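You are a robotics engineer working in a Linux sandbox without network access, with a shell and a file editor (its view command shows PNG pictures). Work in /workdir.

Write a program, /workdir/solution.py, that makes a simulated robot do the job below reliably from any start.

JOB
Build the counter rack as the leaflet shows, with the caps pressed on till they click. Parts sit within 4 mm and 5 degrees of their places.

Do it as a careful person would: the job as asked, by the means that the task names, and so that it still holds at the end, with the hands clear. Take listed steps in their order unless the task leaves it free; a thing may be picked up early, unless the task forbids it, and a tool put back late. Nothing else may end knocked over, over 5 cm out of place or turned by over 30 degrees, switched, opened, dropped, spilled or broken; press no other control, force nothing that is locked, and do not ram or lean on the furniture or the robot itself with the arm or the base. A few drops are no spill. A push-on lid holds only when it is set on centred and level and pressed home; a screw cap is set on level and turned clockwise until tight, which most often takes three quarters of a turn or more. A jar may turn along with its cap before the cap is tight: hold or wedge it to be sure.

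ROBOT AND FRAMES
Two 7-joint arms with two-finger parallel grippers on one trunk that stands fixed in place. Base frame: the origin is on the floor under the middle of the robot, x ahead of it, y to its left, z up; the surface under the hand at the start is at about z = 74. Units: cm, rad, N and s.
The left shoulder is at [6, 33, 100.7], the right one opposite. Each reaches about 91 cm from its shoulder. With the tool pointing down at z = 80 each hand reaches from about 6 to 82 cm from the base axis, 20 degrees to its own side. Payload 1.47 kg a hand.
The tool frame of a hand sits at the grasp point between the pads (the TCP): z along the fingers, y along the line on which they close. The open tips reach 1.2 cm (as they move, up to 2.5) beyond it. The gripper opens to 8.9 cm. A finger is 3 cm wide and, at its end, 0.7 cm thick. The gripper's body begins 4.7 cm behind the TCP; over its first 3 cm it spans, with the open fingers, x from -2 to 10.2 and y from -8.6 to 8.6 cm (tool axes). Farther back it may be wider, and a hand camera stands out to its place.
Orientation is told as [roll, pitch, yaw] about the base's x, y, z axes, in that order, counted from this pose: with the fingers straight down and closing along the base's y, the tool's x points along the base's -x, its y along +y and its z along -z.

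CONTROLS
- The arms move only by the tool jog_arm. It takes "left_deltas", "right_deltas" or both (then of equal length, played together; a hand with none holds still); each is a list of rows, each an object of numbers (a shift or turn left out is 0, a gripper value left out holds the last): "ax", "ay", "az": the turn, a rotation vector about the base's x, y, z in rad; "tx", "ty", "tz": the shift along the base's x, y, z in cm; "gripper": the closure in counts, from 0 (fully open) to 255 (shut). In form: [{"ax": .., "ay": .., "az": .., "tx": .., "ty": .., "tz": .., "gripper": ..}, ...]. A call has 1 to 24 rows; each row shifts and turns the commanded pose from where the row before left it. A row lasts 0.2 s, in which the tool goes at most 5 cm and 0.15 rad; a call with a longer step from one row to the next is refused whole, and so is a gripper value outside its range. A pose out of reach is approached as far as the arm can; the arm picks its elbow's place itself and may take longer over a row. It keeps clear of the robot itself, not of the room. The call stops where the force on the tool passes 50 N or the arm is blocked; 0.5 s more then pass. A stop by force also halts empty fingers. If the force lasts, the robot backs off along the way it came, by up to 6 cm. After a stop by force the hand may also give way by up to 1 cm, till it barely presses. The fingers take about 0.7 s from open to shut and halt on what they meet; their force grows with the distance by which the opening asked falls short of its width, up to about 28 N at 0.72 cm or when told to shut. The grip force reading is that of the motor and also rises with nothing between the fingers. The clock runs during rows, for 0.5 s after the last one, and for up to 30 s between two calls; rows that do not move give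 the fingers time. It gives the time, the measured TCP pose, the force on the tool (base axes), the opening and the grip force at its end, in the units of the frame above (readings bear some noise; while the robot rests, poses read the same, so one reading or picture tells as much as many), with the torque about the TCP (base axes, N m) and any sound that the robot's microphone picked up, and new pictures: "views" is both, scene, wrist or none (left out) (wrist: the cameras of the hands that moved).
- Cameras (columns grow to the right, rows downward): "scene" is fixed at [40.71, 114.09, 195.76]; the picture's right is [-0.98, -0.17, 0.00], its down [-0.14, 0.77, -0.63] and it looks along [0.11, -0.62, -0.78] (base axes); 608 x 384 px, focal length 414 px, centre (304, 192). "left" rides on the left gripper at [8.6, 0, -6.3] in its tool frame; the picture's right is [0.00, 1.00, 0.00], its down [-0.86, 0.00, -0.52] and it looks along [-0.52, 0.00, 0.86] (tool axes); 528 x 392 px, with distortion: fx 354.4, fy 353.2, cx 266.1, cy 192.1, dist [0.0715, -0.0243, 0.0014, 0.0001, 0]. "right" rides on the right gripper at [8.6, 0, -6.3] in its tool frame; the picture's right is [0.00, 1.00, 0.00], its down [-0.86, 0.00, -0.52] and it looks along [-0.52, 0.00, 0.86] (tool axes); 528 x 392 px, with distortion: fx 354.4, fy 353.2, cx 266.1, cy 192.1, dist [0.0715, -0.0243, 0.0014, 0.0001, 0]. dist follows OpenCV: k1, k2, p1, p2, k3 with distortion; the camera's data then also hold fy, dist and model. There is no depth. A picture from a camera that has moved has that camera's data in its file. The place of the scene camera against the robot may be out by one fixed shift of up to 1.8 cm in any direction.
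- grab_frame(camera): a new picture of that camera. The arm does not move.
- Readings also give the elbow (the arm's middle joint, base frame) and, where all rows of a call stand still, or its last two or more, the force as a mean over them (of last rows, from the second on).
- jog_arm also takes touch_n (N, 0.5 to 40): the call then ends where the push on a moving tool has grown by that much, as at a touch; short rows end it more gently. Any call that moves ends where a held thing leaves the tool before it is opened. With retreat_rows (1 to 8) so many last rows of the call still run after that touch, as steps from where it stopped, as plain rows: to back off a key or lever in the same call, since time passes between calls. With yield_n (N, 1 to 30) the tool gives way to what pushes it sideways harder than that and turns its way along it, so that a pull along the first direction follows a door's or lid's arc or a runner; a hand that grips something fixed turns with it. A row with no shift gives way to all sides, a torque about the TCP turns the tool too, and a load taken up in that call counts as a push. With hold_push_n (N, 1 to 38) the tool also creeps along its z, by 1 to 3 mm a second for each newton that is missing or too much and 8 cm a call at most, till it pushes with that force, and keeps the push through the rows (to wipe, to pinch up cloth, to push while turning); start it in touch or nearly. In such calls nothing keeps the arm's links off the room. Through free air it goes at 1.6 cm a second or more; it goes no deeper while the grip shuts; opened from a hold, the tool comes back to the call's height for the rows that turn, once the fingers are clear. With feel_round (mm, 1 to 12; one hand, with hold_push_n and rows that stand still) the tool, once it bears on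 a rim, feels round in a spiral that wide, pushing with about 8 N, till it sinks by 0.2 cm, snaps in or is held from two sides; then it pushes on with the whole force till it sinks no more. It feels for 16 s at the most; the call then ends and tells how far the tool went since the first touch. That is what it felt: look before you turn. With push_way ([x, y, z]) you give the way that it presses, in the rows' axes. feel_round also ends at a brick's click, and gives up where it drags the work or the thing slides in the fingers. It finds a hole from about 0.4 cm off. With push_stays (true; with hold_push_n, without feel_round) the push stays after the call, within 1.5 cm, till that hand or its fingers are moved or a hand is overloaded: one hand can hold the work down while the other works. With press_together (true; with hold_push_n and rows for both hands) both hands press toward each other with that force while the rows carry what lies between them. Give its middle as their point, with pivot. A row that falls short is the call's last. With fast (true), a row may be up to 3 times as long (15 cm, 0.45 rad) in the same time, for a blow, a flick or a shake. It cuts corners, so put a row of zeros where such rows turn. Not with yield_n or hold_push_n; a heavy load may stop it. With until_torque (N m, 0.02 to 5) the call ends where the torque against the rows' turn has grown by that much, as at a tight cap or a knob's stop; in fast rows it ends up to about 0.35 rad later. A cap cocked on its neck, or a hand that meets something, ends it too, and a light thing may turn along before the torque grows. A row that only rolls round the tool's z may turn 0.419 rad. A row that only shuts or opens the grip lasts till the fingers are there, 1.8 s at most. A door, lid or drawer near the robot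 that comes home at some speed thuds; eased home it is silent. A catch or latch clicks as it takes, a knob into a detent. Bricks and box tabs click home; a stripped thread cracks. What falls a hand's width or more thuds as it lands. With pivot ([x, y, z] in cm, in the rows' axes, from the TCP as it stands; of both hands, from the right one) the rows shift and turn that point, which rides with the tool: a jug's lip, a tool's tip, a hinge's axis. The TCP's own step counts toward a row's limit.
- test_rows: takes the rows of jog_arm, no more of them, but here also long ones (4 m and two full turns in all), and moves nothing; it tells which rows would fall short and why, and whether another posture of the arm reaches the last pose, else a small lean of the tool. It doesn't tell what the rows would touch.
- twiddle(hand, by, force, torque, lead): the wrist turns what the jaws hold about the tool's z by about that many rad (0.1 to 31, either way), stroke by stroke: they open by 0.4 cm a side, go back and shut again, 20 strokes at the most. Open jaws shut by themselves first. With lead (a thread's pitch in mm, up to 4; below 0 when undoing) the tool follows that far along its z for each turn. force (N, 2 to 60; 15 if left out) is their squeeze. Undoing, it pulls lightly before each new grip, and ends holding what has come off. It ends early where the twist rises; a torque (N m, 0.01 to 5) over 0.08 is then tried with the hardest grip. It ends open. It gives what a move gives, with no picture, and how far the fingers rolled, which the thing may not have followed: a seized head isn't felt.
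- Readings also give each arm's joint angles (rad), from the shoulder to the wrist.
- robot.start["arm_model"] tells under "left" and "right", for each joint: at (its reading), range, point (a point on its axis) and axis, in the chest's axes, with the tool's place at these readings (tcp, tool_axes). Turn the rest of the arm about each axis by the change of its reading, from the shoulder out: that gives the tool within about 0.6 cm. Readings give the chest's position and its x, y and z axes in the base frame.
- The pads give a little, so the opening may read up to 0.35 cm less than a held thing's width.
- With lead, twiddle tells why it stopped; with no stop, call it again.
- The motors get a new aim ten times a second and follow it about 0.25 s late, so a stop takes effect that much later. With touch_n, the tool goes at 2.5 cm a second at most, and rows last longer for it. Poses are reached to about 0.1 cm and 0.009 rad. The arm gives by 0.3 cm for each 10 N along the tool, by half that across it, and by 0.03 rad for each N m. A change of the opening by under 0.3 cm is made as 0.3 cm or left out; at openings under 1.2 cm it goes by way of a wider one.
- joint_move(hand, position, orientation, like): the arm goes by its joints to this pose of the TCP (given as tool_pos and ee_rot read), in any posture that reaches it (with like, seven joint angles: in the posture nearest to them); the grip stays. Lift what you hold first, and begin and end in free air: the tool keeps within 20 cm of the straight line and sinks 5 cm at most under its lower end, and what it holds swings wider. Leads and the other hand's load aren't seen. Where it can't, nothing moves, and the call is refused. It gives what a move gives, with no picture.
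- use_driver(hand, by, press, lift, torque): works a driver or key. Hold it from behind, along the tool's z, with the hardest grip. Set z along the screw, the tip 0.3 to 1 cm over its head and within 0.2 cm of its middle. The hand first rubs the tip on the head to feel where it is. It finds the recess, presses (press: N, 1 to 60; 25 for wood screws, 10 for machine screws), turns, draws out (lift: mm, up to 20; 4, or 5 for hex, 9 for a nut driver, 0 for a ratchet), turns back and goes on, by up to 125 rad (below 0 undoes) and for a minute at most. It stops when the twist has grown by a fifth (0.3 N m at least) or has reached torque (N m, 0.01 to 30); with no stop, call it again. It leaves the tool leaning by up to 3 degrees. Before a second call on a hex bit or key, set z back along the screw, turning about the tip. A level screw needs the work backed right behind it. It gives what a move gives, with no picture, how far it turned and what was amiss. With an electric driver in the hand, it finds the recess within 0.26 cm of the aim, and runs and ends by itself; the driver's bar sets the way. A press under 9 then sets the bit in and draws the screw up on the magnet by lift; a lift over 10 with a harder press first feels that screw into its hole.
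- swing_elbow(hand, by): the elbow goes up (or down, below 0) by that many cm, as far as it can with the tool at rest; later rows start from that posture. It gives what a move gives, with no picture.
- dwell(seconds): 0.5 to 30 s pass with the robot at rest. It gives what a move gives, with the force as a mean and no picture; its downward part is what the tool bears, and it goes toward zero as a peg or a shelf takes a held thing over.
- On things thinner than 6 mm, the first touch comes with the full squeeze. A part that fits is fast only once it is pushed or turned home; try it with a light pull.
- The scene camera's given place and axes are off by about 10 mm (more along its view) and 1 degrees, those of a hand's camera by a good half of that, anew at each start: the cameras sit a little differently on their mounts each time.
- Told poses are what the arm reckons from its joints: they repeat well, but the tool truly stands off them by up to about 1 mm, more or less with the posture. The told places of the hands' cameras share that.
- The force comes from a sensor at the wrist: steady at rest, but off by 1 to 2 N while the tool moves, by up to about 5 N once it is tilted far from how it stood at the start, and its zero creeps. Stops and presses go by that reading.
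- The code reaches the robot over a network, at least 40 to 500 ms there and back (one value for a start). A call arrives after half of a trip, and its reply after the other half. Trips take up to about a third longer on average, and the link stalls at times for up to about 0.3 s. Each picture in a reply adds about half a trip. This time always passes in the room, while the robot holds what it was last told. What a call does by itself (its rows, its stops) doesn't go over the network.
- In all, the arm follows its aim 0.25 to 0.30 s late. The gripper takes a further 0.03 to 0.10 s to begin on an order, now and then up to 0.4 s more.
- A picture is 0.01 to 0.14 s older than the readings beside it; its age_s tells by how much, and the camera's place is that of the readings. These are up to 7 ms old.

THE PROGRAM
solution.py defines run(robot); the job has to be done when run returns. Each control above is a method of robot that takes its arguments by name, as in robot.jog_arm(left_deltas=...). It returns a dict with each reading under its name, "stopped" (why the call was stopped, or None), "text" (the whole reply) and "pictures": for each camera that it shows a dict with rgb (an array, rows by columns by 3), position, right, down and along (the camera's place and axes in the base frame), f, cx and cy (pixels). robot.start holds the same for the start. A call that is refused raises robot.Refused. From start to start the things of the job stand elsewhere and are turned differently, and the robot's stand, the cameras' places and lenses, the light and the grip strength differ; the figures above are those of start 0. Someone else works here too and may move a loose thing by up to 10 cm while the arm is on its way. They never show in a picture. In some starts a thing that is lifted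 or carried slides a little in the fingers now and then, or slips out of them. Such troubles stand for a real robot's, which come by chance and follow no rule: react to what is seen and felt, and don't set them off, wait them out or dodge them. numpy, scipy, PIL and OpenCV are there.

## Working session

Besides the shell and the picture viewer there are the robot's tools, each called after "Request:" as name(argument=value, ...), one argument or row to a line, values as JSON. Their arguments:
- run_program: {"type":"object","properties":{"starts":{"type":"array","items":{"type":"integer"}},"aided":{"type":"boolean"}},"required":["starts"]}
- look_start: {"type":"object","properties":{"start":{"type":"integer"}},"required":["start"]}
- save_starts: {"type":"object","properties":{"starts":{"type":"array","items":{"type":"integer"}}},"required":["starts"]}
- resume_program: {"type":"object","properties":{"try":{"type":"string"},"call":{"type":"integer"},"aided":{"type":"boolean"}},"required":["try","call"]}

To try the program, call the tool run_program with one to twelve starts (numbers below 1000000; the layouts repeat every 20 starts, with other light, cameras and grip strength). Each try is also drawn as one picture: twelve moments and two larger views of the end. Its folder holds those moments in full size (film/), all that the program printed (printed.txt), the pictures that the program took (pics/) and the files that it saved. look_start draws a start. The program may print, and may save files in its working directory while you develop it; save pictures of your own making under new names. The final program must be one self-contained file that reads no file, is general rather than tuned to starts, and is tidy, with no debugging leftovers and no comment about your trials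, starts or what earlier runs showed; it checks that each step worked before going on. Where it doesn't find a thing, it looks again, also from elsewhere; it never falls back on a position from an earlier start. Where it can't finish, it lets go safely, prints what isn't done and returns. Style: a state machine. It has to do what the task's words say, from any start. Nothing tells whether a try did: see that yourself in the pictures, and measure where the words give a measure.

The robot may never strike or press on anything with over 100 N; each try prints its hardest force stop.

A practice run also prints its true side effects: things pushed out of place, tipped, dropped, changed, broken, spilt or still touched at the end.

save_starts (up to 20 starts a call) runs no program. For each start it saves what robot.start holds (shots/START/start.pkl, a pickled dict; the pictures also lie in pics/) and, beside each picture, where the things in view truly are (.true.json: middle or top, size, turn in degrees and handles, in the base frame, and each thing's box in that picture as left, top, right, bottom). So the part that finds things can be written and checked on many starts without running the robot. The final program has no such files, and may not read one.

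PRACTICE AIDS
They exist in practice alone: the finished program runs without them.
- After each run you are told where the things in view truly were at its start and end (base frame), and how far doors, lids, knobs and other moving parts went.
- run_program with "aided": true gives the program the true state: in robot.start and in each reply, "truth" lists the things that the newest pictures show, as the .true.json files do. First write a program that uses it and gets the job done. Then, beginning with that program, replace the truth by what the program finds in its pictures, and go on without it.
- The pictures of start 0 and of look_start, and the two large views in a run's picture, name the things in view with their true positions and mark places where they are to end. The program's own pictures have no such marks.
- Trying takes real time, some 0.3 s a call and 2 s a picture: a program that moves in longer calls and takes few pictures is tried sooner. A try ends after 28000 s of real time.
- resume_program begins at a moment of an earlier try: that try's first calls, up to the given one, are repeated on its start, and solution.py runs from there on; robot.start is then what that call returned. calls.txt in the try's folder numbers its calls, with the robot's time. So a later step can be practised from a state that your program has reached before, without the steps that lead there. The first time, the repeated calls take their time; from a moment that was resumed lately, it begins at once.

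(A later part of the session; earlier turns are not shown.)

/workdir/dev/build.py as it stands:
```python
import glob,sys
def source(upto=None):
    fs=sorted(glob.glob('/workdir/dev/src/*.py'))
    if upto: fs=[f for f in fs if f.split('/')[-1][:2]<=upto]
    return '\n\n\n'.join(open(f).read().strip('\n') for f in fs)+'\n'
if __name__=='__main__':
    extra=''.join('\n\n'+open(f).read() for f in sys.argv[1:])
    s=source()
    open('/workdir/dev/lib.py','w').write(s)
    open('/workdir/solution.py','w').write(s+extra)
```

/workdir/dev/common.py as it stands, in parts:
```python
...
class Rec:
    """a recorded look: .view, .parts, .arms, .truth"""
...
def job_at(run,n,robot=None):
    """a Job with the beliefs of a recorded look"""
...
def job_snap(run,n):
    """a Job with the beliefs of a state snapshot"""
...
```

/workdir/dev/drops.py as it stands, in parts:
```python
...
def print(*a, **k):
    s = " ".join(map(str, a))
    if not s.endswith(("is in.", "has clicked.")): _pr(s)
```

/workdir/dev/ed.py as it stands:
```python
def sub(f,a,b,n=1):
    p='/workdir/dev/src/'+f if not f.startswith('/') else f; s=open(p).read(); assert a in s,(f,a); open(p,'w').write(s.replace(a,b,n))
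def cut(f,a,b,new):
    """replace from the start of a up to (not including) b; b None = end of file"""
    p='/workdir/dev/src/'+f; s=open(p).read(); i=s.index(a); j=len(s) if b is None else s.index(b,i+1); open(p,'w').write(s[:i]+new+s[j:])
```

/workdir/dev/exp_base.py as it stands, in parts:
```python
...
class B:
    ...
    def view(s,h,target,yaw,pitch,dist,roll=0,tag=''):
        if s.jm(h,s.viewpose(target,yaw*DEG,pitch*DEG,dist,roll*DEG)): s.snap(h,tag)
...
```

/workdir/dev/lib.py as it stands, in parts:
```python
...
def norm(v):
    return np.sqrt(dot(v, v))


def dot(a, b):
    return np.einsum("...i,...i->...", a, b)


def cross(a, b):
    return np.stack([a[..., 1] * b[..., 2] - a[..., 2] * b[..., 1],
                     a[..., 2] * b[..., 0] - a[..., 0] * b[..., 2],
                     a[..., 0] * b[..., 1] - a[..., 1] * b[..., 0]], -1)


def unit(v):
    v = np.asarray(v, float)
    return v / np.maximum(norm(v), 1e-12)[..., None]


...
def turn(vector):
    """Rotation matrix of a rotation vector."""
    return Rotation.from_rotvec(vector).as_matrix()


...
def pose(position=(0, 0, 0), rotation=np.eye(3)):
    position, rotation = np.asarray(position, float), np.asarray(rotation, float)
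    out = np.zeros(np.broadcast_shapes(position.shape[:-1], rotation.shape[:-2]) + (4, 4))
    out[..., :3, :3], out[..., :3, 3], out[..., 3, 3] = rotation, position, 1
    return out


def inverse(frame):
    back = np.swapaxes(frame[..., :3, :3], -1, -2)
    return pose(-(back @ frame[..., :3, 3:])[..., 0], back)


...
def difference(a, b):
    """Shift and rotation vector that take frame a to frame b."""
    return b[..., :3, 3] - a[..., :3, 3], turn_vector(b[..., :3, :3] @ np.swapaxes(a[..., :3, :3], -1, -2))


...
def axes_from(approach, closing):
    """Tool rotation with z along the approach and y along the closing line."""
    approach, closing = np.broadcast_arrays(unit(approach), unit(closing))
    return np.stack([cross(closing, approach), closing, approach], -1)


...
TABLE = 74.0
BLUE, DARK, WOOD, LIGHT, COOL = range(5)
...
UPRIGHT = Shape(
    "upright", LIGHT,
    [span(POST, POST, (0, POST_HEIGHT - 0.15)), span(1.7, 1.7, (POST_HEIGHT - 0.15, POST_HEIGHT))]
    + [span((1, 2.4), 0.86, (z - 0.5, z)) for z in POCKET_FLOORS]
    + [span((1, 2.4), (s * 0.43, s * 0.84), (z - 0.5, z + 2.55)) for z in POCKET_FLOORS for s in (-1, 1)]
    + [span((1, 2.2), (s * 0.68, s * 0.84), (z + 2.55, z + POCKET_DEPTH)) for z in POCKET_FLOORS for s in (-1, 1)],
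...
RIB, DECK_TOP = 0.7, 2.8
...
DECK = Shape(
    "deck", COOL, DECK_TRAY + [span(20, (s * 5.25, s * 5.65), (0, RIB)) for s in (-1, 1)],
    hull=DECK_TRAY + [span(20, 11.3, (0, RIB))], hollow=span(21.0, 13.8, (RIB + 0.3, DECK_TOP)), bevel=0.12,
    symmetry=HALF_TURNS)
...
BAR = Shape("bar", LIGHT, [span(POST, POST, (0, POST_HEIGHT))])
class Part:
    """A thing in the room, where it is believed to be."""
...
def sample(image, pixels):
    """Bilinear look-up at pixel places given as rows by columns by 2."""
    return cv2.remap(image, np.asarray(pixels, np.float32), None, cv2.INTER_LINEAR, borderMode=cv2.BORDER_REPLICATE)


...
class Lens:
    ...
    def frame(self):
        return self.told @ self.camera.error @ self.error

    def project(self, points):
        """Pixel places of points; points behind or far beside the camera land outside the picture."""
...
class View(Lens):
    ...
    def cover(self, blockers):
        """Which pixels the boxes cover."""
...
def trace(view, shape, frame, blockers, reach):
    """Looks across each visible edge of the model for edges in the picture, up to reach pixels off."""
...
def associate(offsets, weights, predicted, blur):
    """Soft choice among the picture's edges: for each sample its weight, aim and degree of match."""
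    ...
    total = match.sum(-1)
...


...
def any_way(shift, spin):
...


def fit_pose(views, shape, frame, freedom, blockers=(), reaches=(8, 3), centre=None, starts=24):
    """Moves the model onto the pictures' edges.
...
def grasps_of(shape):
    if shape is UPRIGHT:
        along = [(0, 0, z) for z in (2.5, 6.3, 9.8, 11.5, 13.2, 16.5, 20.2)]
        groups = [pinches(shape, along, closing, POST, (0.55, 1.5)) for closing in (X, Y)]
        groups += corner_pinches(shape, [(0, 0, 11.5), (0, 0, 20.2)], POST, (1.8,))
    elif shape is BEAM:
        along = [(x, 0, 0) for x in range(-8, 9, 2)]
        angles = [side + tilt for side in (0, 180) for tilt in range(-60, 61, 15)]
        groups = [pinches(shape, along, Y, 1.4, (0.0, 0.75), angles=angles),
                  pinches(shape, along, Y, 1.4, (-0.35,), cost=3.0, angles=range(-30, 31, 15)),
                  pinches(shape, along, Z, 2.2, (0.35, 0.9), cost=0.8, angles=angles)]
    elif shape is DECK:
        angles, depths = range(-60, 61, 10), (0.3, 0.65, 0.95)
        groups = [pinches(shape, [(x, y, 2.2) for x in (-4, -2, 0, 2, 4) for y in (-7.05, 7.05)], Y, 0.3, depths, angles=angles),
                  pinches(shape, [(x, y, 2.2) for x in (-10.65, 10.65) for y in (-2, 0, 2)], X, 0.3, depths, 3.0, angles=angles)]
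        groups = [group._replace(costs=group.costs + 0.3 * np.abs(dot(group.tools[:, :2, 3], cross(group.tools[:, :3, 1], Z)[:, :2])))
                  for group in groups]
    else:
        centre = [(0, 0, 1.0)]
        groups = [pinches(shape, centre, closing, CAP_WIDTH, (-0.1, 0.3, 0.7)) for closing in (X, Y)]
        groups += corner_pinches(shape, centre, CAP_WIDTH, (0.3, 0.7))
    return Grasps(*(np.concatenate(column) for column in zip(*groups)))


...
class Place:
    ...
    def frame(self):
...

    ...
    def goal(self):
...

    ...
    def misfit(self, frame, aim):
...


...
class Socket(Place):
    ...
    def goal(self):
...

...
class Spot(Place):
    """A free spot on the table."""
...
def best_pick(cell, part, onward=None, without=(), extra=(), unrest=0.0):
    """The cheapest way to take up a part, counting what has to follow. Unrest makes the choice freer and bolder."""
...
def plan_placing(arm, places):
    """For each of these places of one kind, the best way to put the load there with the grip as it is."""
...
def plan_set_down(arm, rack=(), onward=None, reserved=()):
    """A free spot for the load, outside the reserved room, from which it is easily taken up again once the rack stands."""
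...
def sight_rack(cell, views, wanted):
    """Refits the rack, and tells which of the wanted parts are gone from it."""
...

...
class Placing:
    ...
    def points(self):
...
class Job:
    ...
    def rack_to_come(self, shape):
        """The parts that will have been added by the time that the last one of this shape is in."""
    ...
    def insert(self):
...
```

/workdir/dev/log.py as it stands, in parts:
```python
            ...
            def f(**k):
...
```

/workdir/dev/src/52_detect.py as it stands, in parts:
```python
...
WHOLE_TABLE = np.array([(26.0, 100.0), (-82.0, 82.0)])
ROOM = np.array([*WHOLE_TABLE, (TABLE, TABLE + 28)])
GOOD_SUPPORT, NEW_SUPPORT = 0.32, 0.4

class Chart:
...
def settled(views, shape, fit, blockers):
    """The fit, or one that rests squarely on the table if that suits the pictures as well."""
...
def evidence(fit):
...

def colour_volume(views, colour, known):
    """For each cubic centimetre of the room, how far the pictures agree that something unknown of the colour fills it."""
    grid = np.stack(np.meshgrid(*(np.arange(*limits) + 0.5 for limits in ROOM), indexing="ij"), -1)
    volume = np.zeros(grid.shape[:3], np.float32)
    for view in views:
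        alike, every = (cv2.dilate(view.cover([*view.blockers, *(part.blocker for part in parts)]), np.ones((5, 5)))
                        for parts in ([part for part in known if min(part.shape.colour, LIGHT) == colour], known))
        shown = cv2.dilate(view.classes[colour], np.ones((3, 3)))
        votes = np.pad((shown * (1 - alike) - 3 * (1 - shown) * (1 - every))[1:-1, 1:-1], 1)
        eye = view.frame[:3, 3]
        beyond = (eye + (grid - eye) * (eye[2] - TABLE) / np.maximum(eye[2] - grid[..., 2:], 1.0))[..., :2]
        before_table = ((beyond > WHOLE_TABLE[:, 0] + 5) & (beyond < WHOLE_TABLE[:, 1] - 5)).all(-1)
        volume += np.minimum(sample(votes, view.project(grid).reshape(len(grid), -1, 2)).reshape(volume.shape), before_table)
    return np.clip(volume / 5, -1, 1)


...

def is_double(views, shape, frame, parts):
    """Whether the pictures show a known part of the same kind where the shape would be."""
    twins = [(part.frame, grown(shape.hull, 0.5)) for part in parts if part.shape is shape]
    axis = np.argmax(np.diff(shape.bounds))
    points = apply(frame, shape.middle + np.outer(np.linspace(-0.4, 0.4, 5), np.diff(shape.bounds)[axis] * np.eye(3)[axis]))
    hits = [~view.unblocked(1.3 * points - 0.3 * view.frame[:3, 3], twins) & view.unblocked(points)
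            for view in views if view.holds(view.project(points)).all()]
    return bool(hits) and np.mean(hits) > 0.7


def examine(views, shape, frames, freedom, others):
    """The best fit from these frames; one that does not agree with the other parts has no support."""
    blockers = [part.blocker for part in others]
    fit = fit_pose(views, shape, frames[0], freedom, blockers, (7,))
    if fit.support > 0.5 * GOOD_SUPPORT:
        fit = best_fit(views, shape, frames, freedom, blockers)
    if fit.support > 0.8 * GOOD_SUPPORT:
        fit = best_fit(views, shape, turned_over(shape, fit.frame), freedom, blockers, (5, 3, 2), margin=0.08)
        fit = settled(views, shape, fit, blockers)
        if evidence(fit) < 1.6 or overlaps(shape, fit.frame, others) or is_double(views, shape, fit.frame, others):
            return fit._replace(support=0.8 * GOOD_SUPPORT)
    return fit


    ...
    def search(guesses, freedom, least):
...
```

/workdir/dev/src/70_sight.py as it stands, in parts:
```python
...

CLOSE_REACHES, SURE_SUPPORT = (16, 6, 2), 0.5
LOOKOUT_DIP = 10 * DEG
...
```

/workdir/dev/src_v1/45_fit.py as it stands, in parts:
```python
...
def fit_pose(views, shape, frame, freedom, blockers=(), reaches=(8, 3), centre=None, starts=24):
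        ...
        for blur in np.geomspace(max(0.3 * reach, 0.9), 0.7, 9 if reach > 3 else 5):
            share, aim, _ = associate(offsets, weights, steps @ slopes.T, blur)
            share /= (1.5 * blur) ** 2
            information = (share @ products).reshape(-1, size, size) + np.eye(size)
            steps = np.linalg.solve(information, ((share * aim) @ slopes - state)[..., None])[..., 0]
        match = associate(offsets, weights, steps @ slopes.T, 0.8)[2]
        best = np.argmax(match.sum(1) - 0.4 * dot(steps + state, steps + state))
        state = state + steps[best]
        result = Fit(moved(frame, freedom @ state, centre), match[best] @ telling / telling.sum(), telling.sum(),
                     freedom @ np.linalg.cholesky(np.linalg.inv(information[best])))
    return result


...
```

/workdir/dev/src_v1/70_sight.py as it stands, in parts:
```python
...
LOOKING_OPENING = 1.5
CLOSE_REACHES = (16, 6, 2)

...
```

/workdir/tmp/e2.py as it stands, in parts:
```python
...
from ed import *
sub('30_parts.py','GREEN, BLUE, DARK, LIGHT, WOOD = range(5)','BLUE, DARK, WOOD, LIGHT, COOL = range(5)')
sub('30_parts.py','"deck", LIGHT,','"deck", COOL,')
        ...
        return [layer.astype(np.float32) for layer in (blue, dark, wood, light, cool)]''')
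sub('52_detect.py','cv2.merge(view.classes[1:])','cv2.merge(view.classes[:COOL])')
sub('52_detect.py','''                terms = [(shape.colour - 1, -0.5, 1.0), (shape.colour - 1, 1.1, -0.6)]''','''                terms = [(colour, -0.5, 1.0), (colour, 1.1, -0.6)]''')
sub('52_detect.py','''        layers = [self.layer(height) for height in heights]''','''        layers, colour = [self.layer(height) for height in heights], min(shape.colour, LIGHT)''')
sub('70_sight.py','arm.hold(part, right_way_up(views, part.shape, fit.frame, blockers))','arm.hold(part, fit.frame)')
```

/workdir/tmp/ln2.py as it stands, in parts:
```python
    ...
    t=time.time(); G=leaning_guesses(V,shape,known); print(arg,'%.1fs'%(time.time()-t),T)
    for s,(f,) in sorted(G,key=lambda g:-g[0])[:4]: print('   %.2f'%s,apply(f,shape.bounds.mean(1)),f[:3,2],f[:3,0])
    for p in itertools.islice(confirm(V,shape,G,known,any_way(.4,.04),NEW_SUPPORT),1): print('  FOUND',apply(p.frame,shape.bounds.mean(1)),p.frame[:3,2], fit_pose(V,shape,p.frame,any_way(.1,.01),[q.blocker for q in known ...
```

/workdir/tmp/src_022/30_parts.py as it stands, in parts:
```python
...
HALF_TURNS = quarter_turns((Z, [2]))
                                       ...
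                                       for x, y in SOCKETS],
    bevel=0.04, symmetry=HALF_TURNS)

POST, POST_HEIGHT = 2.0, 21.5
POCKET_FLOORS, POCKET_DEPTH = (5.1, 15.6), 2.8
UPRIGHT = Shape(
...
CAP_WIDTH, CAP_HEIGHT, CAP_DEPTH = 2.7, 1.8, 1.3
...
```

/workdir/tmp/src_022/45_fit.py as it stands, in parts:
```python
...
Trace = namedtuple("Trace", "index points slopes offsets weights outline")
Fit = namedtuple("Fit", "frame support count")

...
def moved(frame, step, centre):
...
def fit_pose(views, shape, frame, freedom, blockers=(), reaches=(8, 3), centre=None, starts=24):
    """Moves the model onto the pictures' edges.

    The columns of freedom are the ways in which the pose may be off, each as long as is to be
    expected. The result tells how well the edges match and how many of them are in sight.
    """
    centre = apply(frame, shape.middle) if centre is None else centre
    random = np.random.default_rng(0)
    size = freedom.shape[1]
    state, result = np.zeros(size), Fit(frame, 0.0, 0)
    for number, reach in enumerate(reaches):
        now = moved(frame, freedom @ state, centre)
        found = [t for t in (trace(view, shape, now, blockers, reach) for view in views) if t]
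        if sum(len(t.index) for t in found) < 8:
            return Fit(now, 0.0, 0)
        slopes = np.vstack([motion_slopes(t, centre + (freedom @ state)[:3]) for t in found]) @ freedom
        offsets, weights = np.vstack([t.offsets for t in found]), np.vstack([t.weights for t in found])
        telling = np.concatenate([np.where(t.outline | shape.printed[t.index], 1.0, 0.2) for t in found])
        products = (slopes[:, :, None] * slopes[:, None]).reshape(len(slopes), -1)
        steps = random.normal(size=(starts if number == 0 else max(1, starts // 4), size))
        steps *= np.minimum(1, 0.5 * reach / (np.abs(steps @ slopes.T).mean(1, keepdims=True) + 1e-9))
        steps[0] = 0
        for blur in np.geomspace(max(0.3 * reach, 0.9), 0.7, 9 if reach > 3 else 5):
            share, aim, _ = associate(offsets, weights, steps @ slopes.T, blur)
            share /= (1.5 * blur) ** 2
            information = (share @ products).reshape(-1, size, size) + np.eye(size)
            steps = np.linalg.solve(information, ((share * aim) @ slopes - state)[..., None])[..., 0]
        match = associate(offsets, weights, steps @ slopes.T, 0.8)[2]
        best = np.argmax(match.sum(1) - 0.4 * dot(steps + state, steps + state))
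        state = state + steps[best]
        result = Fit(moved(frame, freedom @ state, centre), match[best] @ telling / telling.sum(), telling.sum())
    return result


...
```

View /workdir/tmp/a.png

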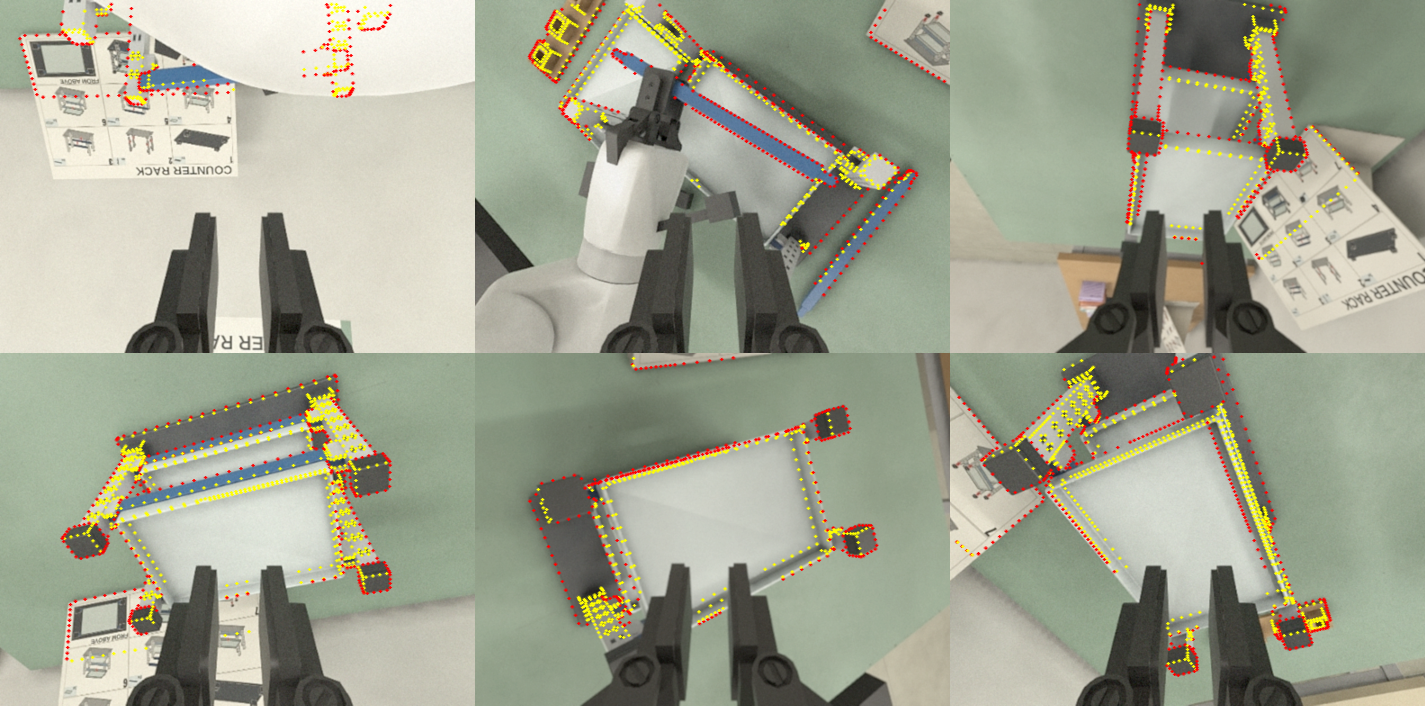

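```bash
cd /workdir; export OMP_NUM_THREADS=1 OPENBLAS_NUM_THREADS=1; python3 dev/build.py >/dev/null; ls runs/023_start9/snap | sort -n | awk '$1+0>780 && $1+0<810' | tr '\n' ' '; cat > tmp/q1.py <<'E'
import sys,os,time; sys.path.insert(0,'/workdir/dev')
from common import *; import lib as L; from lib import *
np.set_printoptions(precision=2,suppress=True,linewidth=200)
j=job_snap('023_start9',796); c=j.cell; a=j.carrier
print(a.name,a.opening,'\n',inverse(a.grip)); print([(p.shape.name,p.centre) for p in c.parts if not p.done])
sp=[Spot(DECK,pose((45,40,74),turn(Z*y))) for y in np.arange(6.)]
print([p.cost for p in plan_placing(a,sp)])
try: print(plan_set_down(a,j.rack_to_come(DECK)))
except Setback as e: print(e)
print(best_pick(c,Part(DECK,sp[0].rest),None,[a.load],j.rack_to_come(DECK)).cost)
ns=sorted(int(f[:-4]) for f in os.listdir('runs/022_start47/rec'))[-4:]
j=job_at('022_start47',ns[-1]); cams={}; V=[Rec('022_start47',n,cams).view for n in ns]
sight_rack(j.cell,V,j.cell.rack)
for p in j.places: print(p.name,'%.2f'%p.misfit(p.part.frame,p.goal()),*difference(p.goal(),p.part.frame))
E
python3 tmp/q1.py
```

```text
787.pkl 796.pkl left 0.31 
 [[-0.    1.   -0.01 10.62]
 [ 0.64 -0.   -0.77 -0.26]
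 [-0.77 -0.01 -0.64  3.58]
 [ 0.    0.    0.    1.  ]]
[('deck', array([79.83, 38.44, 75.4 ])), ('beam', array([ 61.99, -23.56,  75.1 ])), ('beam', array([61.75, -9.78, 75.1 ])), ('holder', array([65.5 , 53.09, 75.5 ])), ('leaflet', array([ 87.13, -19.18,  79.6 ])), ('cap', array([44.7 , 25.25, 74.9 ])), ('cap', array([52.5 ,  1.32, 74.9 ])), ('cap', array([ 42.98, -13.5 ,  74.9 ])), ('cap', array([52.57, 13.27, 74.9 ])), ('deck', array([66.07, -5.27, 86.52]))]
[np.float64(inf), np.float64(inf), np.float64(inf), np.float64(inf), np.float64(inf), np.float64(inf)]
there is no spot to set the deck down
27.082389227481634
far left upright 0.03 [-0. -0.  0.] [ 0.   -0.   -0.01]
far right upright 0.04 [-0. -0.  0.] [-0.01  0.    0.  ]
near left upright 0.05 [ 0. -0. -0.] [ 0.   -0.   -0.01]
near right upright 0.04 [0. 0. 0.] [ 0. -0.  0.]
lower far beam 0.12 [0.01 0.03 0.08] [ 0.  0. -0.]
lower near beam 0.19 [-0.03 -0.07  0.11] [-0.01  0.   -0.  ]
lower deck 0.18 [ 0.03 -0.12 -0.07] [ 0.   -0.01 -0.  ]
upper far beam 0.26 [0.2  0.01 0.08] [ 0.  0. -0.]
upper near beam 0.51 [-0.16  0.03  0.4 ] [-0.01 -0.01 -0.  ]
upper deck 0.28 [ 0.08  0.   -0.24] [-0. -0.  0.]
cap of the far left upright 0.07 [ 0.02 -0.01 -0.01] [ 0.01 -0.    0.02]
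cap of the far right upright 0.06 [ 0.04  0.01 -0.03] [ 0.01 -0.   -0.  ]
cap of the near left upright 0.13 [0.05 0.02 0.1 ] [0.   0.01 0.01]
cap of the near right upright 0.07 [ 0.02  0.06 -0.01] [ 0. -0.  0.]
```

```bash
cd /workdir; export OMP_NUM_THREADS=1 OPENBLAS_NUM_THREADS=1; (python3 tmp/ln2.py 023_start0:860:897:DECK 023_start0:898:937:DECK 023_start0:938:974:DECK > tmp/o1.txt 2>&1 &  python3 tmp/ln2.py 023_start2:595:630:DECK 023_start4:382:420:DECK 023_start0:975:1010:DECK > tmp/o2.txt 2>&1; wait); cat tmp/o1.txt tmp/o2.txt | cut -c1-200; cat dev/src/40_camera.py | sed -n 20,112p
```

```text
023_start0:860:897:DECK 5.7s {(71.7, 8.1, 95.3): 15}
   -2.54 [79.52  6.61 84.95] [-0.97  0.05 -0.25] [-0.24 -0.54  0.81]
   -2.82 [79.55  6.53 84.83] [-0.97  0.04 -0.25] [-0.23 -0.53  0.81]
   -2.88 [79.5   6.7  84.63] [-0.98  0.04 -0.22] [-0.21 -0.48  0.85]
   -2.94 [79.87  7.02 85.77] [-0.94  0.06 -0.33] [-0.3  -0.58  0.76]
023_start0:898:937:DECK 5.0s {(71.7, 8.1, 95.3): 15}
   -3.04 [76.8   7.05 93.39] [-0.85  0.06 -0.53] [0.07 1.   0.01]
   -3.29 [77.38  7.2  89.4 ] [ 0.94 -0.32 -0.07] [0.33 0.94 0.08]
   -3.60 [76.19  7.46 93.25] [-0.9   0.18 -0.39] [ 0.23  0.97 -0.08]
   -3.64 [78.33 11.24 90.55] [-0.96  0.08 -0.26] [ 0.28  0.19 -0.94]
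023_start0:938:974:DECK 4.9s {(71.7, 8.1, 95.3): 15}
   -1.95 [78.55  9.41 90.88] [-0.95  0.01 -0.32] [ 0.24 -0.64 -0.73]
   -2.39 [78.14  8.33 90.99] [-0.94  0.05 -0.34] [ 0.23 -0.65 -0.72]
   -2.89 [78.79  5.88 88.57] [-0.92 -0.07 -0.38] [-0.33  0.66  0.67]
   -2.96 [77.74  8.01 89.85] [-0.93  0.09 -0.35] [ 0.21 -0.65 -0.73]
023_start2:595:630:DECK 8.0s {(66.1, 12.9, 95.7): 12}
   -3.83 [69.32 17.34 90.5 ] [-0.51 -0.7  -0.5 ] [-0.3  -0.4   0.87]
   -4.09 [68.34 16.38 91.41] [-0.5  -0.77 -0.4 ] [-0.24 -0.31  0.92]
   -4.19 [68.69 16.9  91.5 ] [-0.47 -0.79 -0.4 ] [-0.24 -0.31  0.92]
   -4.22 [68.64 16.57 91.37] [-0.52 -0.74 -0.42] [-0.25 -0.34  0.91]
023_start4:382:420:DECK 4.8s {(62.3, -19.2, 82.9): 90}
   7.49 [ 62.43 -19.25  82.92] [0.99 0.11 0.  ] [ 0.11 -0.99  0.05]
   7.48 [ 62.43 -19.25  82.92] [0.99 0.11 0.  ] [ 0.11 -0.99  0.05]
   7.48 [ 62.43 -19.25  82.92] [0.99 0.11 0.  ] [ 0.11 -0.99  0.05]
   7.48 [ 62.43 -19.25  82.92] [0.99 0.11 0.  ] [ 0.11 -0.99  0.05]
  FOUND [ 62.44 -19.24  82.92] [0.99 0.11 0.  ] (np.float64(0.5966814373871534), np.float64(465.80000000000007))
023_start0:975:1010:DECK 6.8s {(71.7, 8.1, 95.3): 15}
   -2.08 [78.24  8.25 91.95] [-0.89  0.15 -0.44] [ 0.38 -0.31 -0.87]
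   -2.46 [78.41  8.3  91.75] [-0.89  0.16 -0.42] [ 0.35 -0.34 -0.87]
   -2.50 [78.26  8.41 92.04] [-0.89  0.16 -0.42] [ 0.35 -0.35 -0.87]
   -2.53 [78.31  8.41 92.04] [-0.89  0.16 -0.42] [ 0.35 -0.34 -0.87]

    def classify(self, rgb):
        """For each pixel, how much it looks blue, dark, wooden, light, and light with a cool tint."""
        logs = np.log(cv2.GaussianBlur(rgb.astype(np.float32), (0, 0), 0.7) + 8)
        red, green, blue = cv2.split(logs)
        tone = cv2.merge([green - (red + blue) / 2, (blue - red) / 2, (red + green + blue) / 3])
        coarse = cv2.blur(tone, (5, 5))[::4, ::4].reshape(-1, 3)
        table = coarse[(coarse[:, 0] > 0.085) & (np.abs(coarse[:, 1]) < 0.16) & (coarse[:, 2] > 3.9)]
        if len(table) > 0.04 * len(coarse):
            self.table_tone = np.array([*np.median(table[:, :2], 0), np.percentile(table[:, 2], 55)])
        greenness, blueness, brightness = cv2.split(tone - self.table_tone.astype(np.float32))
        blue, wood = ramp(blueness, 0.12, 0.24), ramp(-blueness, 0.12, 0.22)
        green = (1 - blue - wood) * ramp(greenness / self.table_tone[0], -0.6, -0.3) * ramp(brightness, -1.0, -0.75)
        plain = 1 - blue - wood - green
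        dark, light = plain * ramp(-brightness, 0.17, 0.37), plain * ramp(brightness, -0.52, -0.32)
        glare = ramp(rgb.max(-1), 243, 253)
        cool = light * ((1 - glare) * ramp(cv2.GaussianBlur(blueness, (0, 0), 1.1), -0.018, 0.0) + 0.5 * glare)
        return [layer.astype(np.float32) for layer in (blue, dark, wood, light, cool)]


def pierces(start, ends, boxes):
    """Whether the lines from one start to the ends pass through any of the boxes."""
    rays = ends - start
    rays = np.where(np.abs(rays) < 1e-9, 1e-9, rays)[:, None]
    a, b = (boxes[:, :, 0] - start) / rays, (boxes[:, :, 1] - start) / rays
    enter, leave = np.minimum(a, b).max(2), np.maximum(a, b).min(2)
    return ((enter < leave) & (enter < 1) & (leave > 0)).any(1)


class Lens:
    """The geometry of a picture: where it was taken and how points project into it."""

    def __init__(self, told, focal, centre, distortion, size, camera, blockers=()):
        self.told, self.focal, self.centre, self.distortion, self.size = told, focal, centre, distortion, size
        self.camera, self.blockers, self.error = camera, list(blockers), pose()

    @property
    def frame(self):
        return self.told @ self.camera.error @ self.error

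    def project(self, points):
        """Pixel places of points; points behind or far beside the camera land outside the picture."""
        local = apply(inverse(self.frame), points)
        depth = np.maximum(local[..., 2], 0.5)
        x, y = np.clip(local[..., 0] / depth, -3, 3), np.clip(local[..., 1] / depth, -3, 3)
        k1, k2, p1, p2, k3 = self.distortion
        r2 = np.minimum(x * x + y * y, 1.2)
        gain = 1 + r2 * (k1 + r2 * (k2 + r2 * k3))
        pixels = np.stack([x * gain + 2 * p1 * x * y + p2 * (r2 + 2 * x * x),
                           y * gain + 2 * p2 * x * y + p1 * (r2 + 2 * y * y)], -1) * self.focal + self.centre
        return np.where(local[..., 2:] > 0.5, pixels, -5000.0)

    def holds(self, pixels, margin=2):
        return ((pixels > margin) & (pixels < self.size - 1 - margin)).all(-1)

    def unblocked(self, points, blockers=()):
        """Whether each point is in plain sight; a blocker is a frame with boxes in it."""
        eye = self.frame[:3, 3]
        free = np.ones(len(points), bool)
        if not len(points):
            return free
        middle = points.mean(0)
        ray, spread = middle - eye, norm(points - middle).max()
        for frame, boxes in [*self.blockers, *blockers]:
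            low, high = boxes[:, :, 0].min(0), boxes[:, :, 1].max(0)
            offset = apply(frame, (low + high) / 2) - eye
            if norm(offset - np.clip(offset @ ray / (ray @ ray), 0, 1) * ray) < spread + norm(high - low) / 2:
                back = inverse(frame)
                free[free] = ~pierces(apply(back, eye), apply(back, points[free]), boxes)
        return free


class View(Lens):
    """A picture with its colour classes."""

    def __init__(self, picture, camera, blockers=()):
        axes = np.stack([picture["right"], picture["down"], picture["along"]], 1)
        self.rgb = np.ascontiguousarray(np.asarray(picture["rgb"])[..., :3], np.float32)
        super().__init__(pose(picture["position"], Rotation.from_matrix(axes).as_matrix()),
                         np.array([picture["f"], picture.get("fy", picture["f"])]),
                         np.array([picture["cx"], picture["cy"]]) - 0.5,
                         np.array(picture.get("dist", np.zeros(5)), float),
                         np.array(self.rgb.shape[1::-1]), camera, blockers)
        self.classes = camera.classify(self.rgb)

    def cover(self, blockers):
        """Which pixels the boxes cover."""
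        mask = np.zeros(self.rgb.shape[:2], np.uint8)
        for frame, boxes in blockers:
            for pixels in self.project(apply(frame, box_corners(boxes))):
                if pixels.min() > -4000:
                    cv2.fillConvexPoly(mask, cv2.convexHull(pixels.astype(np.int32)), 1)
        return mask
```

```bash
cd /workdir; export OMP_NUM_THREADS=1 OPENBLAS_NUM_THREADS=1; rm -rf tmp/src_023; cp -r dev/src tmp/src_023; cat > tmp/e.py <<'E'
import sys; sys.path.insert(0,'/workdir/dev')
from ed import *
cut('52_detect.py','def colour_volume(','def is_double(','''def colour_votes(view, colour, known, points):
    """For each point, how far the picture speaks for or against something unknown of the colour being there."""
    alike, every = (cv2.dilate(view.cover([*view.blockers, *(part.blocker for part in parts)]), np.ones((5, 5)))
                    for parts in ([part for part in known if min(part.shape.colour, LIGHT) == colour], known))
    shown = cv2.dilate(view.classes[colour], np.ones((3, 3)))
    votes = np.pad((shown * (1 - alike) - 2 * (1 - shown) * (1 - every))[1:-1, 1:-1], 1)
    eye = view.frame[:3, 3]
    beyond = (eye + (points - eye) * (eye[2] - TABLE) / np.maximum(eye[2] - points[..., 2:], 1.0))[..., :2]
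    before_table = ((beyond > WHOLE_TABLE[:, 0] + 5) & (beyond < WHOLE_TABLE[:, 1] - 5)).all(-1)
    return np.minimum(sample(votes, view.project(points).reshape(len(points), -1, 2)).reshape(before_table.shape), before_table)


def leaning_guesses(views, shape, known):
    """Frames in any attitude at which the shape would explain most of its colour, found by a narrowing random search."""
    random, eyes = np.random.default_rng(0), np.array([view.frame[:3, 3] for view in views])
    grid = np.stack(np.meshgrid(*(np.arange(*limits) + 0.5 for limits in ROOM), indexing="ij"), -1)
    votes = np.stack([colour_votes(view, min(shape.colour, LIGHT), known, grid) for view in views], -1)
    seeds, size = grid[votes.sum(-1) > 1.5], np.diff((BAR if shape is UPRIGHT else shape).bounds)[:, 0]
    if not len(seeds):
        return []
    votes[[0, -1]] = votes[:, [0, -1]] = -1.0
    probes = random.uniform(-0.5, 0.5, (60, 3)) * size

    def scores(frames):
        places = probes @ frames[:, :3, :3].transpose(0, 2, 1) + frames[:, None, :3, 3] - ROOM[:, 0]
        cells = np.clip(places.astype(int), 0, np.array(grid.shape[:3]) - 1)
        areas = np.abs(unit(eyes - frames[:, None, :3, 3]) @ frames[:, :3, :3]) @ (size.prod() / size)
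        return dot(votes[cells[..., 0], cells[..., 1], cells[..., 2]].mean(1), areas)

    frames = pose(random.choice(seeds, 8000), Rotation.random(8000, random).as_matrix())
    for spread in np.geomspace(1.0, 0.08, 16):
        frames = np.repeat(frames[np.argsort(-scores(frames))[:round(200 * spread)]], 40, 0)
        steps = spread * random.normal(size=(len(frames), 6)) * (np.arange(len(frames)) % 40 > 0)[:, None]
        frames = pose(frames[:, :3, 3] + 2.0 * steps[:, :3], turn(0.25 * steps[:, 3:]) @ frames[:, :3, :3])
        frames = frames[scores(frames).reshape(-1, 40).argmax(1) + np.arange(0, len(frames), 40)]
    blockers = [part.blocker for part in known]
    fits = [fit_pose(views, shape, frame @ pose(-shape.middle), any_way(1.5, 0.15), blockers, (24, 12, 6, 3)) for frame in frames]
    return [(evidence(fit), [fit.frame]) for fit in fits]


''')
E
python3 tmp/e.py; python3 dev/build.py >/dev/null; sed -i 's/\[:4\]: print/[:2]: print/' tmp/ln2.py; (python3 tmp/ln2.py 023_start0:860:897:DECK 023_start0:898:937:DECK 023_start0:938:974:DECK 022_start41:552:586:DECK 023_start9:709:744:DECK > tmp/o1.txt 2>&1 &  python3 tmp/ln2.py 023_start2:595:630:DECK 023_start2:631:672:DECK 023_start4:382:420:DECK 023_start0:975:1010:DECK 023_start1:70:106:UPRIGHT > tmp/o2.txt 2>&1; wait); cat tmp/o1.txt tmp/o2.txt | sed 's/np.float64//g' | cut -c1-150
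```

```text
023_start0:860:897:DECK 7.0s {(71.7, 8.1, 95.3): 15}
   1.11 [71.77  8.3  94.64] [ 0.11 -0.13  0.98] [-0.43 -0.9  -0.07]
   0.35 [71.99  8.68 94.33] [ 0.09 -0.13  0.99] [-0.42 -0.9  -0.08]
023_start0:898:937:DECK 5.8s {(71.7, 8.1, 95.3): 15}
   7.57 [71.66  8.13 95.45] [ 0.07 -0.25  0.97] [-0.41 -0.89 -0.2 ]
   7.52 [71.66  8.13 95.45] [ 0.07 -0.25  0.97] [0.41 0.89 0.2 ]
  FOUND [71.65  8.14 95.44] [ 0.07 -0.25  0.97] ((0.5245700458351524), (710.0000000000001))
023_start0:938:974:DECK 5.6s {(71.7, 8.1, 95.3): 15}
   -0.42 [72.62  7.26 93.95] [ 0.07 -0.24  0.97] [0.42 0.89 0.19]
   -0.91 [72.81  7.48 93.95] [ 0.09 -0.22  0.97] [0.41 0.9  0.16]
022_start41:552:586:DECK 5.0s {(59.9, 18.4, 84.5): 73}
   5.60 [60.04 18.42 84.51] [0.29 0.91 0.29] [ 0.09  0.28 -0.96]
   5.59 [60.04 18.42 84.51] [0.29 0.91 0.29] [-0.09 -0.28  0.96]
  FOUND [60.04 18.42 84.51] [0.29 0.91 0.29] ((0.47047568751889646), (637.0))
023_start9:709:744:DECK 5.3s {(65.8, -5.3, 82.3): 131}
   9.05 [65.77 -5.36 82.28] [-0.76 -0.03 -0.65] [ 0.02  1.   -0.07]
   9.05 [65.77 -5.36 82.28] [-0.76 -0.03 -0.65] [ 0.02  1.   -0.07]
023_start2:595:630:DECK 6.4s {(66.1, 12.9, 95.7): 12}
   4.12 [66.12 13.06 95.81] [-0.16 -0.13  0.98] [0.62 0.76 0.2 ]
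   4.10 [66.12 13.06 95.81] [-0.16 -0.13  0.98] [0.62 0.76 0.2 ]
  FOUND [66.12 13.01 95.89] [-0.16 -0.13  0.98] ((0.4399134846347336), (673.4000000000001))
023_start2:631:672:DECK 6.2s {(66.1, 12.9, 95.7): 12}
   4.80 [66.01 12.96 96.52] [ 0.15  0.13 -0.98] [-0.62 -0.76 -0.19]
   4.76 [66.02 12.96 96.53] [ 0.15  0.13 -0.98] [-0.62 -0.76 -0.19]
  FOUND [66.02 12.96 96.52] [ 0.14  0.13 -0.98] ((0.41297423497048463), (864.0))
023_start4:382:420:DECK 5.5s {(62.3, -19.2, 82.9): 90}
   -1.07 [ 69.42 -13.74  67.32] [ 0.7  -0.31 -0.65] [-0.03 -0.92  0.4 ]
   -1.08 [ 67.83 -13.    69.57] [ 0.63 -0.12 -0.77] [ 0.09 -0.97  0.23]
023_start0:975:1010:DECK 5.9s {(71.7, 8.1, 95.3): 15}
   0.35 [71.97  7.72 94.1 ] [ 0.07 -0.13  0.99] [-0.47 -0.88 -0.09]
   -0.80 [71.84  8.07 93.88] [ 0.13 -0.13  0.98] [-0.42 -0.91 -0.06]
023_start1:70:106:UPRIGHT 2.7s {(37.3, 3.4, 113.5): 39, (57.5, 9.3, 112.9): 65, (41.9, 17.6, 118.6): 45, (61.5, 22.3, 109.7): 28, (55.6, 48.3, 113.1):
   1.12 [69.36 -1.24 67.59] [-0.3  -0.87  0.4 ] [-0.79  0.46  0.41]
   0.68 [69.81  0.65 70.61] [-0.33 -0.83  0.44] [0.58 0.19 0.79]
```

```bash
cd /workdir; export OMP_NUM_THREADS=1 OPENBLAS_NUM_THREADS=1; cat > tmp/q2.py <<'E'
import sys,os,time,glob; sys.path.insert(0,'/workdir/dev')
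from common import *; import lib as L; from lib import *
np.set_printoptions(precision=2,suppress=True,linewidth=200)
FLIP=pose((RIB+DECK_TOP)*Z,turn(math.pi*X))
def inner(V,f,B):
    T=[t for t in (trace(v,DECK,f,B,2) for v in V) if t]
    m=np.concatenate([associate(t.offsets,t.weights,np.zeros(len(t.index)),0.8)[2] for t in T]); o=np.concatenate([t.outline for t in T]); ow=np.concatenate([DECK.owner[t.index] for t in T])
    rib=ow>=5
    return 'out %.2f in %.2f/%d rib %.2f/%d'%(m[o].mean(),m[~o].mean(),(~o).sum(),m[rib&~o].mean() if (rib&~o).any() else 0,(rib&~o).sum())
def case(run,a,b,guess=None):
    ns=sorted(int(f[:-4]) for f in os.listdir(f'runs/{run}/rec')); nxt=[n for n in ns if n>b][0]; ns=[n for n in ns if a<n<=b]
    cams={}; V=[Rec(run,n,cams).view for n in ns]; known=Rec(run,nxt).parts
    if guess is None: guess=[p for p in known if p.shape is DECK and not p.done]
    else: guess=[Part(DECK,pose(guess[0],axes_from(unit(guess[1]),unit(cross(guess[1],guess[2]))))@pose(-1.4*Z))]
    for p in guess:
        B=[q.blocker for q in known if norm(q.centre-p.centre)>1]; out=[]
        for f in (p.frame,p.frame@FLIP):
            r=fit_pose(V,DECK,f,any_way(.3,.02),B,(5,3,2)); out.append('z%+.1f sup %.2f '%(r.frame[2,2],r.support)+inner(V,r.frame,B))
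        print(run,b,' | '.join(out))
if sys.argv[1]=='a':
    for r in ('023_start0','023_start2','022_start28','022_start31','022_start38'): case(r,0,27)
    case('023_start5',938,972); case('023_start5',1070,1103)
else:
    case('023_start2',631,672); case('023_start2',675,707); case('023_start4',425,462); case('023_start9',709,744)
    case('023_start0',898,937,((71.65,8.14,95.44),(.07,-.25,.97),(.41,.89,.2))); case('022_start41',552,586,((60.04,18.42,84.51),(.29,.91,.29),(.09,.28,-.96)))
E
(python3 tmp/q2.py a > tmp/o1.txt 2>&1 &  python3 tmp/q2.py b > tmp/o2.txt 2>&1; wait); cat tmp/o1.txt tmp/o2.txt
```

```text
023_start0 27 z+1.0 sup 0.39 out 0.42 in 0.30/866 rib 0.00/0 | z-1.0 sup 0.34 out 0.38 in 0.22/700 rib 0.17/509
023_start0 27 z+1.0 sup 0.43 out 0.48 in 0.31/576 rib 0.00/0 | z-1.0 sup 0.39 out 0.47 in 0.17/488 rib 0.12/353
023_start2 27 z+1.0 sup 0.36 out 0.41 in 0.26/451 rib 0.00/0 | z-1.0 sup 0.33 out 0.40 in 0.12/360 rib 0.13/253
023_start2 27 z+1.0 sup 0.36 out 0.39 in 0.27/724 rib 0.00/0 | z-1.0 sup 0.36 out 0.42 in 0.20/616 rib 0.17/454
022_start28 27 z+1.0 sup 0.32 out 0.34 in 0.24/857 rib 0.00/0 | z-1.0 sup 0.32 out 0.36 in 0.18/690 rib 0.15/531
022_start28 27 z+1.0 sup 0.36 out 0.41 in 0.19/360 rib 0.00/0 | z-1.0 sup 0.25 out 0.28 in 0.18/342 rib 0.19/225
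022_start38 27 z+1.0 sup 0.41 out 0.46 in 0.28/860 rib 0.00/0 | z-1.0 sup 0.41 out 0.46 in 0.24/684 rib 0.21/523
022_start38 27 z+1.0 sup 0.43 out 0.46 in 0.36/408 rib 0.00/0 | z-1.0 sup 0.47 out 0.55 in 0.23/327 rib 0.17/224
023_start5 972 z-1.0 sup 0.56 out 0.62 in 0.35/685 rib 0.43/479 | z+1.0 sup 0.48 out 0.62 in 0.14/827 rib 0.00/0
023_start4 462 z+1.0 sup 0.63 out 0.74 in 0.39/1057 rib 0.00/0 | z-1.0 sup 0.61 out 0.75 in 0.22/851 rib 0.17/639
023_start4 462 z+0.0 sup 0.67 out 0.81 in 0.24/274 rib 0.33/62 | z-0.0 sup 0.48 out 0.59 in 0.14/329 rib 0.04/71
023_start9 744 z+1.0 sup 0.62 out 0.71 in 0.38/555 rib 0.00/0 | z-1.0 sup 0.59 out 0.72 in 0.22/468 rib 0.14/306
023_start9 744 z-0.7 sup 0.59 out 0.70 in 0.29/984 rib 0.26/614 | z+0.6 sup 0.49 out 0.60 in 0.22/1084 rib 0.03/34
Traceback (most recent call last):
  File "/workdir/tmp/q2.py", line 25, in <module>
    case('023_start0',898,937,((71.65,8.14,95.44),(.07,-.25,.97),(.41,.89,.2))); case('022_start41',552,586,((60.04,18.42,84.51),(.29,.91,.29),(.09,.28,-.96)))
    ~~~~^^^^^^^^^^^^^^^^^^^^^^^^^^^^^^^^^^^^^^^^^^^^^^^^^^^^^^^^^^^^^^^^^^^^^^^
  File "/workdir/tmp/q2.py", line 14, in case
    else: guess=[Part(DECK,pose(guess[0],axes_from(unit(guess[1]),unit(cross(guess[1],guess[2]))))@pose(-1.4*Z))]
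                                                                       ~~~~~^^^^^^^^^^^^^^^^^^^
  File "/workdir/dev/lib.py", line 40, in cross
    return np.stack([a[..., 1] * b[..., 2] - a[..., 2] * b[..., 1],
                     ~^^^^^^^^
TypeError: tuple indices must be integers or slices, not tuple
```

```bash
cd /workdir; export OMP_NUM_THREADS=1 OPENBLAS_NUM_THREADS=1; cat > tmp/e.py <<'E'
import sys; sys.path.insert(0,'/workdir/dev')
from ed import *
sub('52_detect.py','ROOM = np.array([*WHOLE_TABLE, (TABLE, TABLE + 28)])','ROOM = np.array([*WHOLE_TABLE, (TABLE - 1, TABLE + 33)])')
sub('52_detect.py','''    votes[[0, -1]] = votes[:, [0, -1]] = -1.0
''','''    votes[[0, -1]] = votes[:, [0, -1]] = votes[:, :, [0, -1]] = -1.0
''')
sub('52_detect.py','''    frames = pose(random.choice(seeds, 8000), Rotation.random(8000, random).as_matrix())
''','''    def scattered(frames, count, spread):
        steps = spread * random.normal(size=(len(frames) * count, 6)) * (np.arange(len(frames) * count) % count > 0)[:, None]
        frames = np.repeat(frames, count, 0)
        return pose(frames[:, :3, 3] + 2.0 * steps[:, :3], turn(0.25 * steps[:, 3:]) @ frames[:, :3, :3])

    frames = pose(random.choice(seeds, 8000), Rotation.random(8000, random).as_matrix())
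''')
cut('52_detect.py','        frames = np.repeat(frames[np.argsort(-scores(frames))[:round(200','def is_double(','''        frames = scattered(frames[np.argsort(-scores(frames))[:round(200 * spread)]], 40, spread)
        frames = frames[scores(frames).reshape(-1, 40).argmax(1) + np.arange(0, len(frames), 40)]
    blockers, fits = [part.blocker for part in known], []
    for _ in range(3):
        fits += [fit_pose(views, shape, frame @ pose(-shape.middle), any_way(1.2, 0.12), blockers, (20, 10, 5, 3)) for frame in frames]
        fits.sort(key=evidence, reverse=True)
        if fits[0].support > SURE_SUPPORT:
            break
        frames = scattered(np.array([fit.frame @ pose(shape.middle) for fit in fits[:2]]), 6, 0.35)
    return [(evidence(fit), [fit.frame]) for fit in fits]


''')
sub('52_detect.py','GOOD_SUPPORT, NEW_SUPPORT = 0.32, 0.4','GOOD_SUPPORT, NEW_SUPPORT, SURE_SUPPORT = 0.32, 0.4, 0.5')
sub('70_sight.py','CLOSE_REACHES, SURE_SUPPORT = (16, 6, 2), 0.5','CLOSE_REACHES = (16, 6, 2)')
sub('45_fit.py','Fit = namedtuple("Fit", "frame support count")','Fit = namedtuple("Fit", "frame support count detail", defaults=(0.0, 0, 0.0))')
sub('45_fit.py','''    expected. The result tells how well the edges match and how many of them are in sight.
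''','''    expected. The result tells how well the edges match, how many of them are in sight, and how
    well those within the outline match.
''')
sub('45_fit.py','np.zeros(size), Fit(frame, 0.0, 0)','np.zeros(size), Fit(frame)')
sub('45_fit.py','return Fit(now, 0.0, 0)','return Fit(now)')
sub('45_fit.py','''        result = Fit(moved(frame, freedom @ state, centre), match[best] @ telling / telling.sum(), telling.sum())
''','''        result = Fit(moved(frame, freedom @ state, centre), match[best] @ telling / telling.sum(), telling.sum(),
                     match[best] @ (telling < 1) / (1 + (telling < 1).sum()))
''')
sub('30_parts.py','''    symmetry=HALF_TURNS)

CAP_WIDTH''','''    symmetry=HALF_TURNS)
DECK_FLIP = pose((RIB + DECK_TOP) * Z, turn(math.pi * X))

CAP_WIDTH''')
sub('52_detect.py','''        fit = settled(views, shape, fit, blockers)
        if evidence''','''        if shape is DECK:
            flipped = fit_pose(views, shape, fit.frame @ DECK_FLIP, any_way(0.5, 0.03), blockers, (5, 3, 2))
            fit = max(fit, flipped, key=lambda each: each.detail + 0.5 * each.support + 0.02 * each.frame[2, 2])
        fit = settled(views, shape, fit, blockers)
        if evidence''')
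E
python3 tmp/e.py; python3 dev/build.py >/dev/null; sed -i 's/\[:2\]: print/[:1]: print/' tmp/ln2.py; (python3 tmp/ln2.py 023_start0:860:897:DECK 023_start0:898:937:DECK 023_start0:938:974:DECK 022_start41:552:586:DECK 023_start9:709:744:DECK 023_start5:938:972:DECK 022_start33:147:185:UPRIGHT > tmp/o1.txt 2>&1 &  python3 tmp/ln2.py 023_start2:595:630:DECK 023_start2:631:672:DECK 023_start4:382:420:DECK 023_start0:975:1010:DECK 023_start1:76:106:UPRIGHT 023_start5:248:283:BEAM  > tmp/o2.txt 2>&1; wait); cat tmp/o1.txt tmp/o2.txt | sed 's/np.float64//g' | cut -c1-110
```

```text
023_start0:860:897:DECK 12.6s {(71.7, 8.1, 95.3): 15}
   6.30 [71.65  8.14 95.45] [ 0.07 -0.25  0.97] [-0.41 -0.89 -0.2 ]
  FOUND [71.65  8.15 95.43] [ 0.07 -0.24  0.97] ((0.49098313851229664), (691.4000000000002), (0.32871346921131
023_start0:898:937:DECK 5.3s {(71.7, 8.1, 95.3): 15}
   7.52 [71.66  8.13 95.45] [ 0.07 -0.25  0.97] [-0.41 -0.89 -0.2 ]
  FOUND [71.65  8.14 95.44] [ 0.07 -0.25  0.97] ((0.524476969979877), (710.0000000000001), (0.3164855560036769
023_start0:938:974:DECK 11.2s {(71.7, 8.1, 95.3): 15}
   7.61 [71.63  8.13 95.45] [ 0.07 -0.24  0.97] [0.41 0.89 0.19]
  FOUND [71.63  8.13 95.45] [ 0.07 -0.24  0.97] ((0.5345269424278918), (728.0), (0.3039193508599107))
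022_start41:552:586:DECK 12.7s {(59.9, 18.4, 84.5): 73}
   5.58 [60.04 18.42 84.51] [0.29 0.91 0.29] [ 0.09  0.28 -0.96]
  FOUND [60.04 18.42 84.51] [0.29 0.91 0.29] ((0.4706035130875668), (637.0), (0.21174475205562387))
023_start9:709:744:DECK 6.3s {(65.8, -5.3, 82.3): 131}
   9.05 [65.77 -5.36 82.28] [-0.76 -0.03 -0.65] [ 0.02  1.   -0.07]
023_start5:938:972:DECK 5.5s {}
   7.39 [43.48 -4.68 75.46] [-0.02  0.01 -1.  ] [-0.02 -1.   -0.01]
  FOUND [43.42 -4.67 75.4 ] [ 0. -0. -1.] ((0.5538081682707604), (539.8000000000001), (0.35886599641831407))
022_start33:147:185:UPRIGHT 5.6s {}
   -0.00 [ 62.86 -11.87  73.05] [-0.41  0.91 -0.03] [-0.75 -0.36 -0.55]
023_start2:595:630:DECK 12.6s {(66.1, 12.9, 95.7): 12}
   5.33 [66.1  13.04 95.9 ] [-0.15 -0.14  0.98] [0.62 0.76 0.2 ]
  FOUND [66.15 13.09 95.78] [-0.16 -0.13  0.98] ((0.4103520510168535), (679.2), (0.40395192897944737))
023_start2:631:672:DECK 15.1s {(66.1, 12.9, 95.7): 12}
   5.12 [66.02 12.96 96.54] [ 0.14  0.14 -0.98] [-0.62 -0.76 -0.2 ]
  FOUND [66.13 13.08 95.77] [-0.14 -0.13  0.98] ((0.45673171387682915), (898.0), (0.3454869569719685))
023_start4:382:420:DECK 10.3s {(62.3, -19.2, 82.9): 90}
   7.53 [ 62.44 -19.26  82.93] [0.99 0.11 0.01] [ 0.11 -0.99  0.05]
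  FOUND [ 62.44 -19.24  82.92] [0.99 0.11 0.  ] ((0.5973928166037252), (466.80000000000007), (0.27370239982947
023_start0:975:1010:DECK 13.0s {(71.7, 8.1, 95.3): 15}
   7.53 [71.6   8.14 95.45] [ 0.07 -0.25  0.97] [-0.41 -0.89 -0.2 ]
  FOUND [71.6   8.14 95.44] [ 0.07 -0.25  0.97] ((0.5246393277789795), (768.2), (0.3295435807064277))
023_start1:76:106:UPRIGHT 11.2s {(57.5, 9.3, 112.9): 65, (41.9, 17.6, 118.6): 45, (61.5, 22.3, 109.7): 28, (55
   -1.17 [70.37  1.74 72.21] [ 0.56  0.8  -0.2 ] [-0.62  0.57  0.54]
023_start5:248:283:BEAM 5.7s {(55.0, -18.0, 76.6): 95}
   8.00 [ 55.13 -18.    76.68] [ 0.87  0.48 -0.08] [ 0.49 -0.86  0.16]
  FOUND [ 55.14 -18.    76.68] [ 0.87  0.48 -0.07] ((0.5904780415139069), (541.4), (0.25979982154001513))
```

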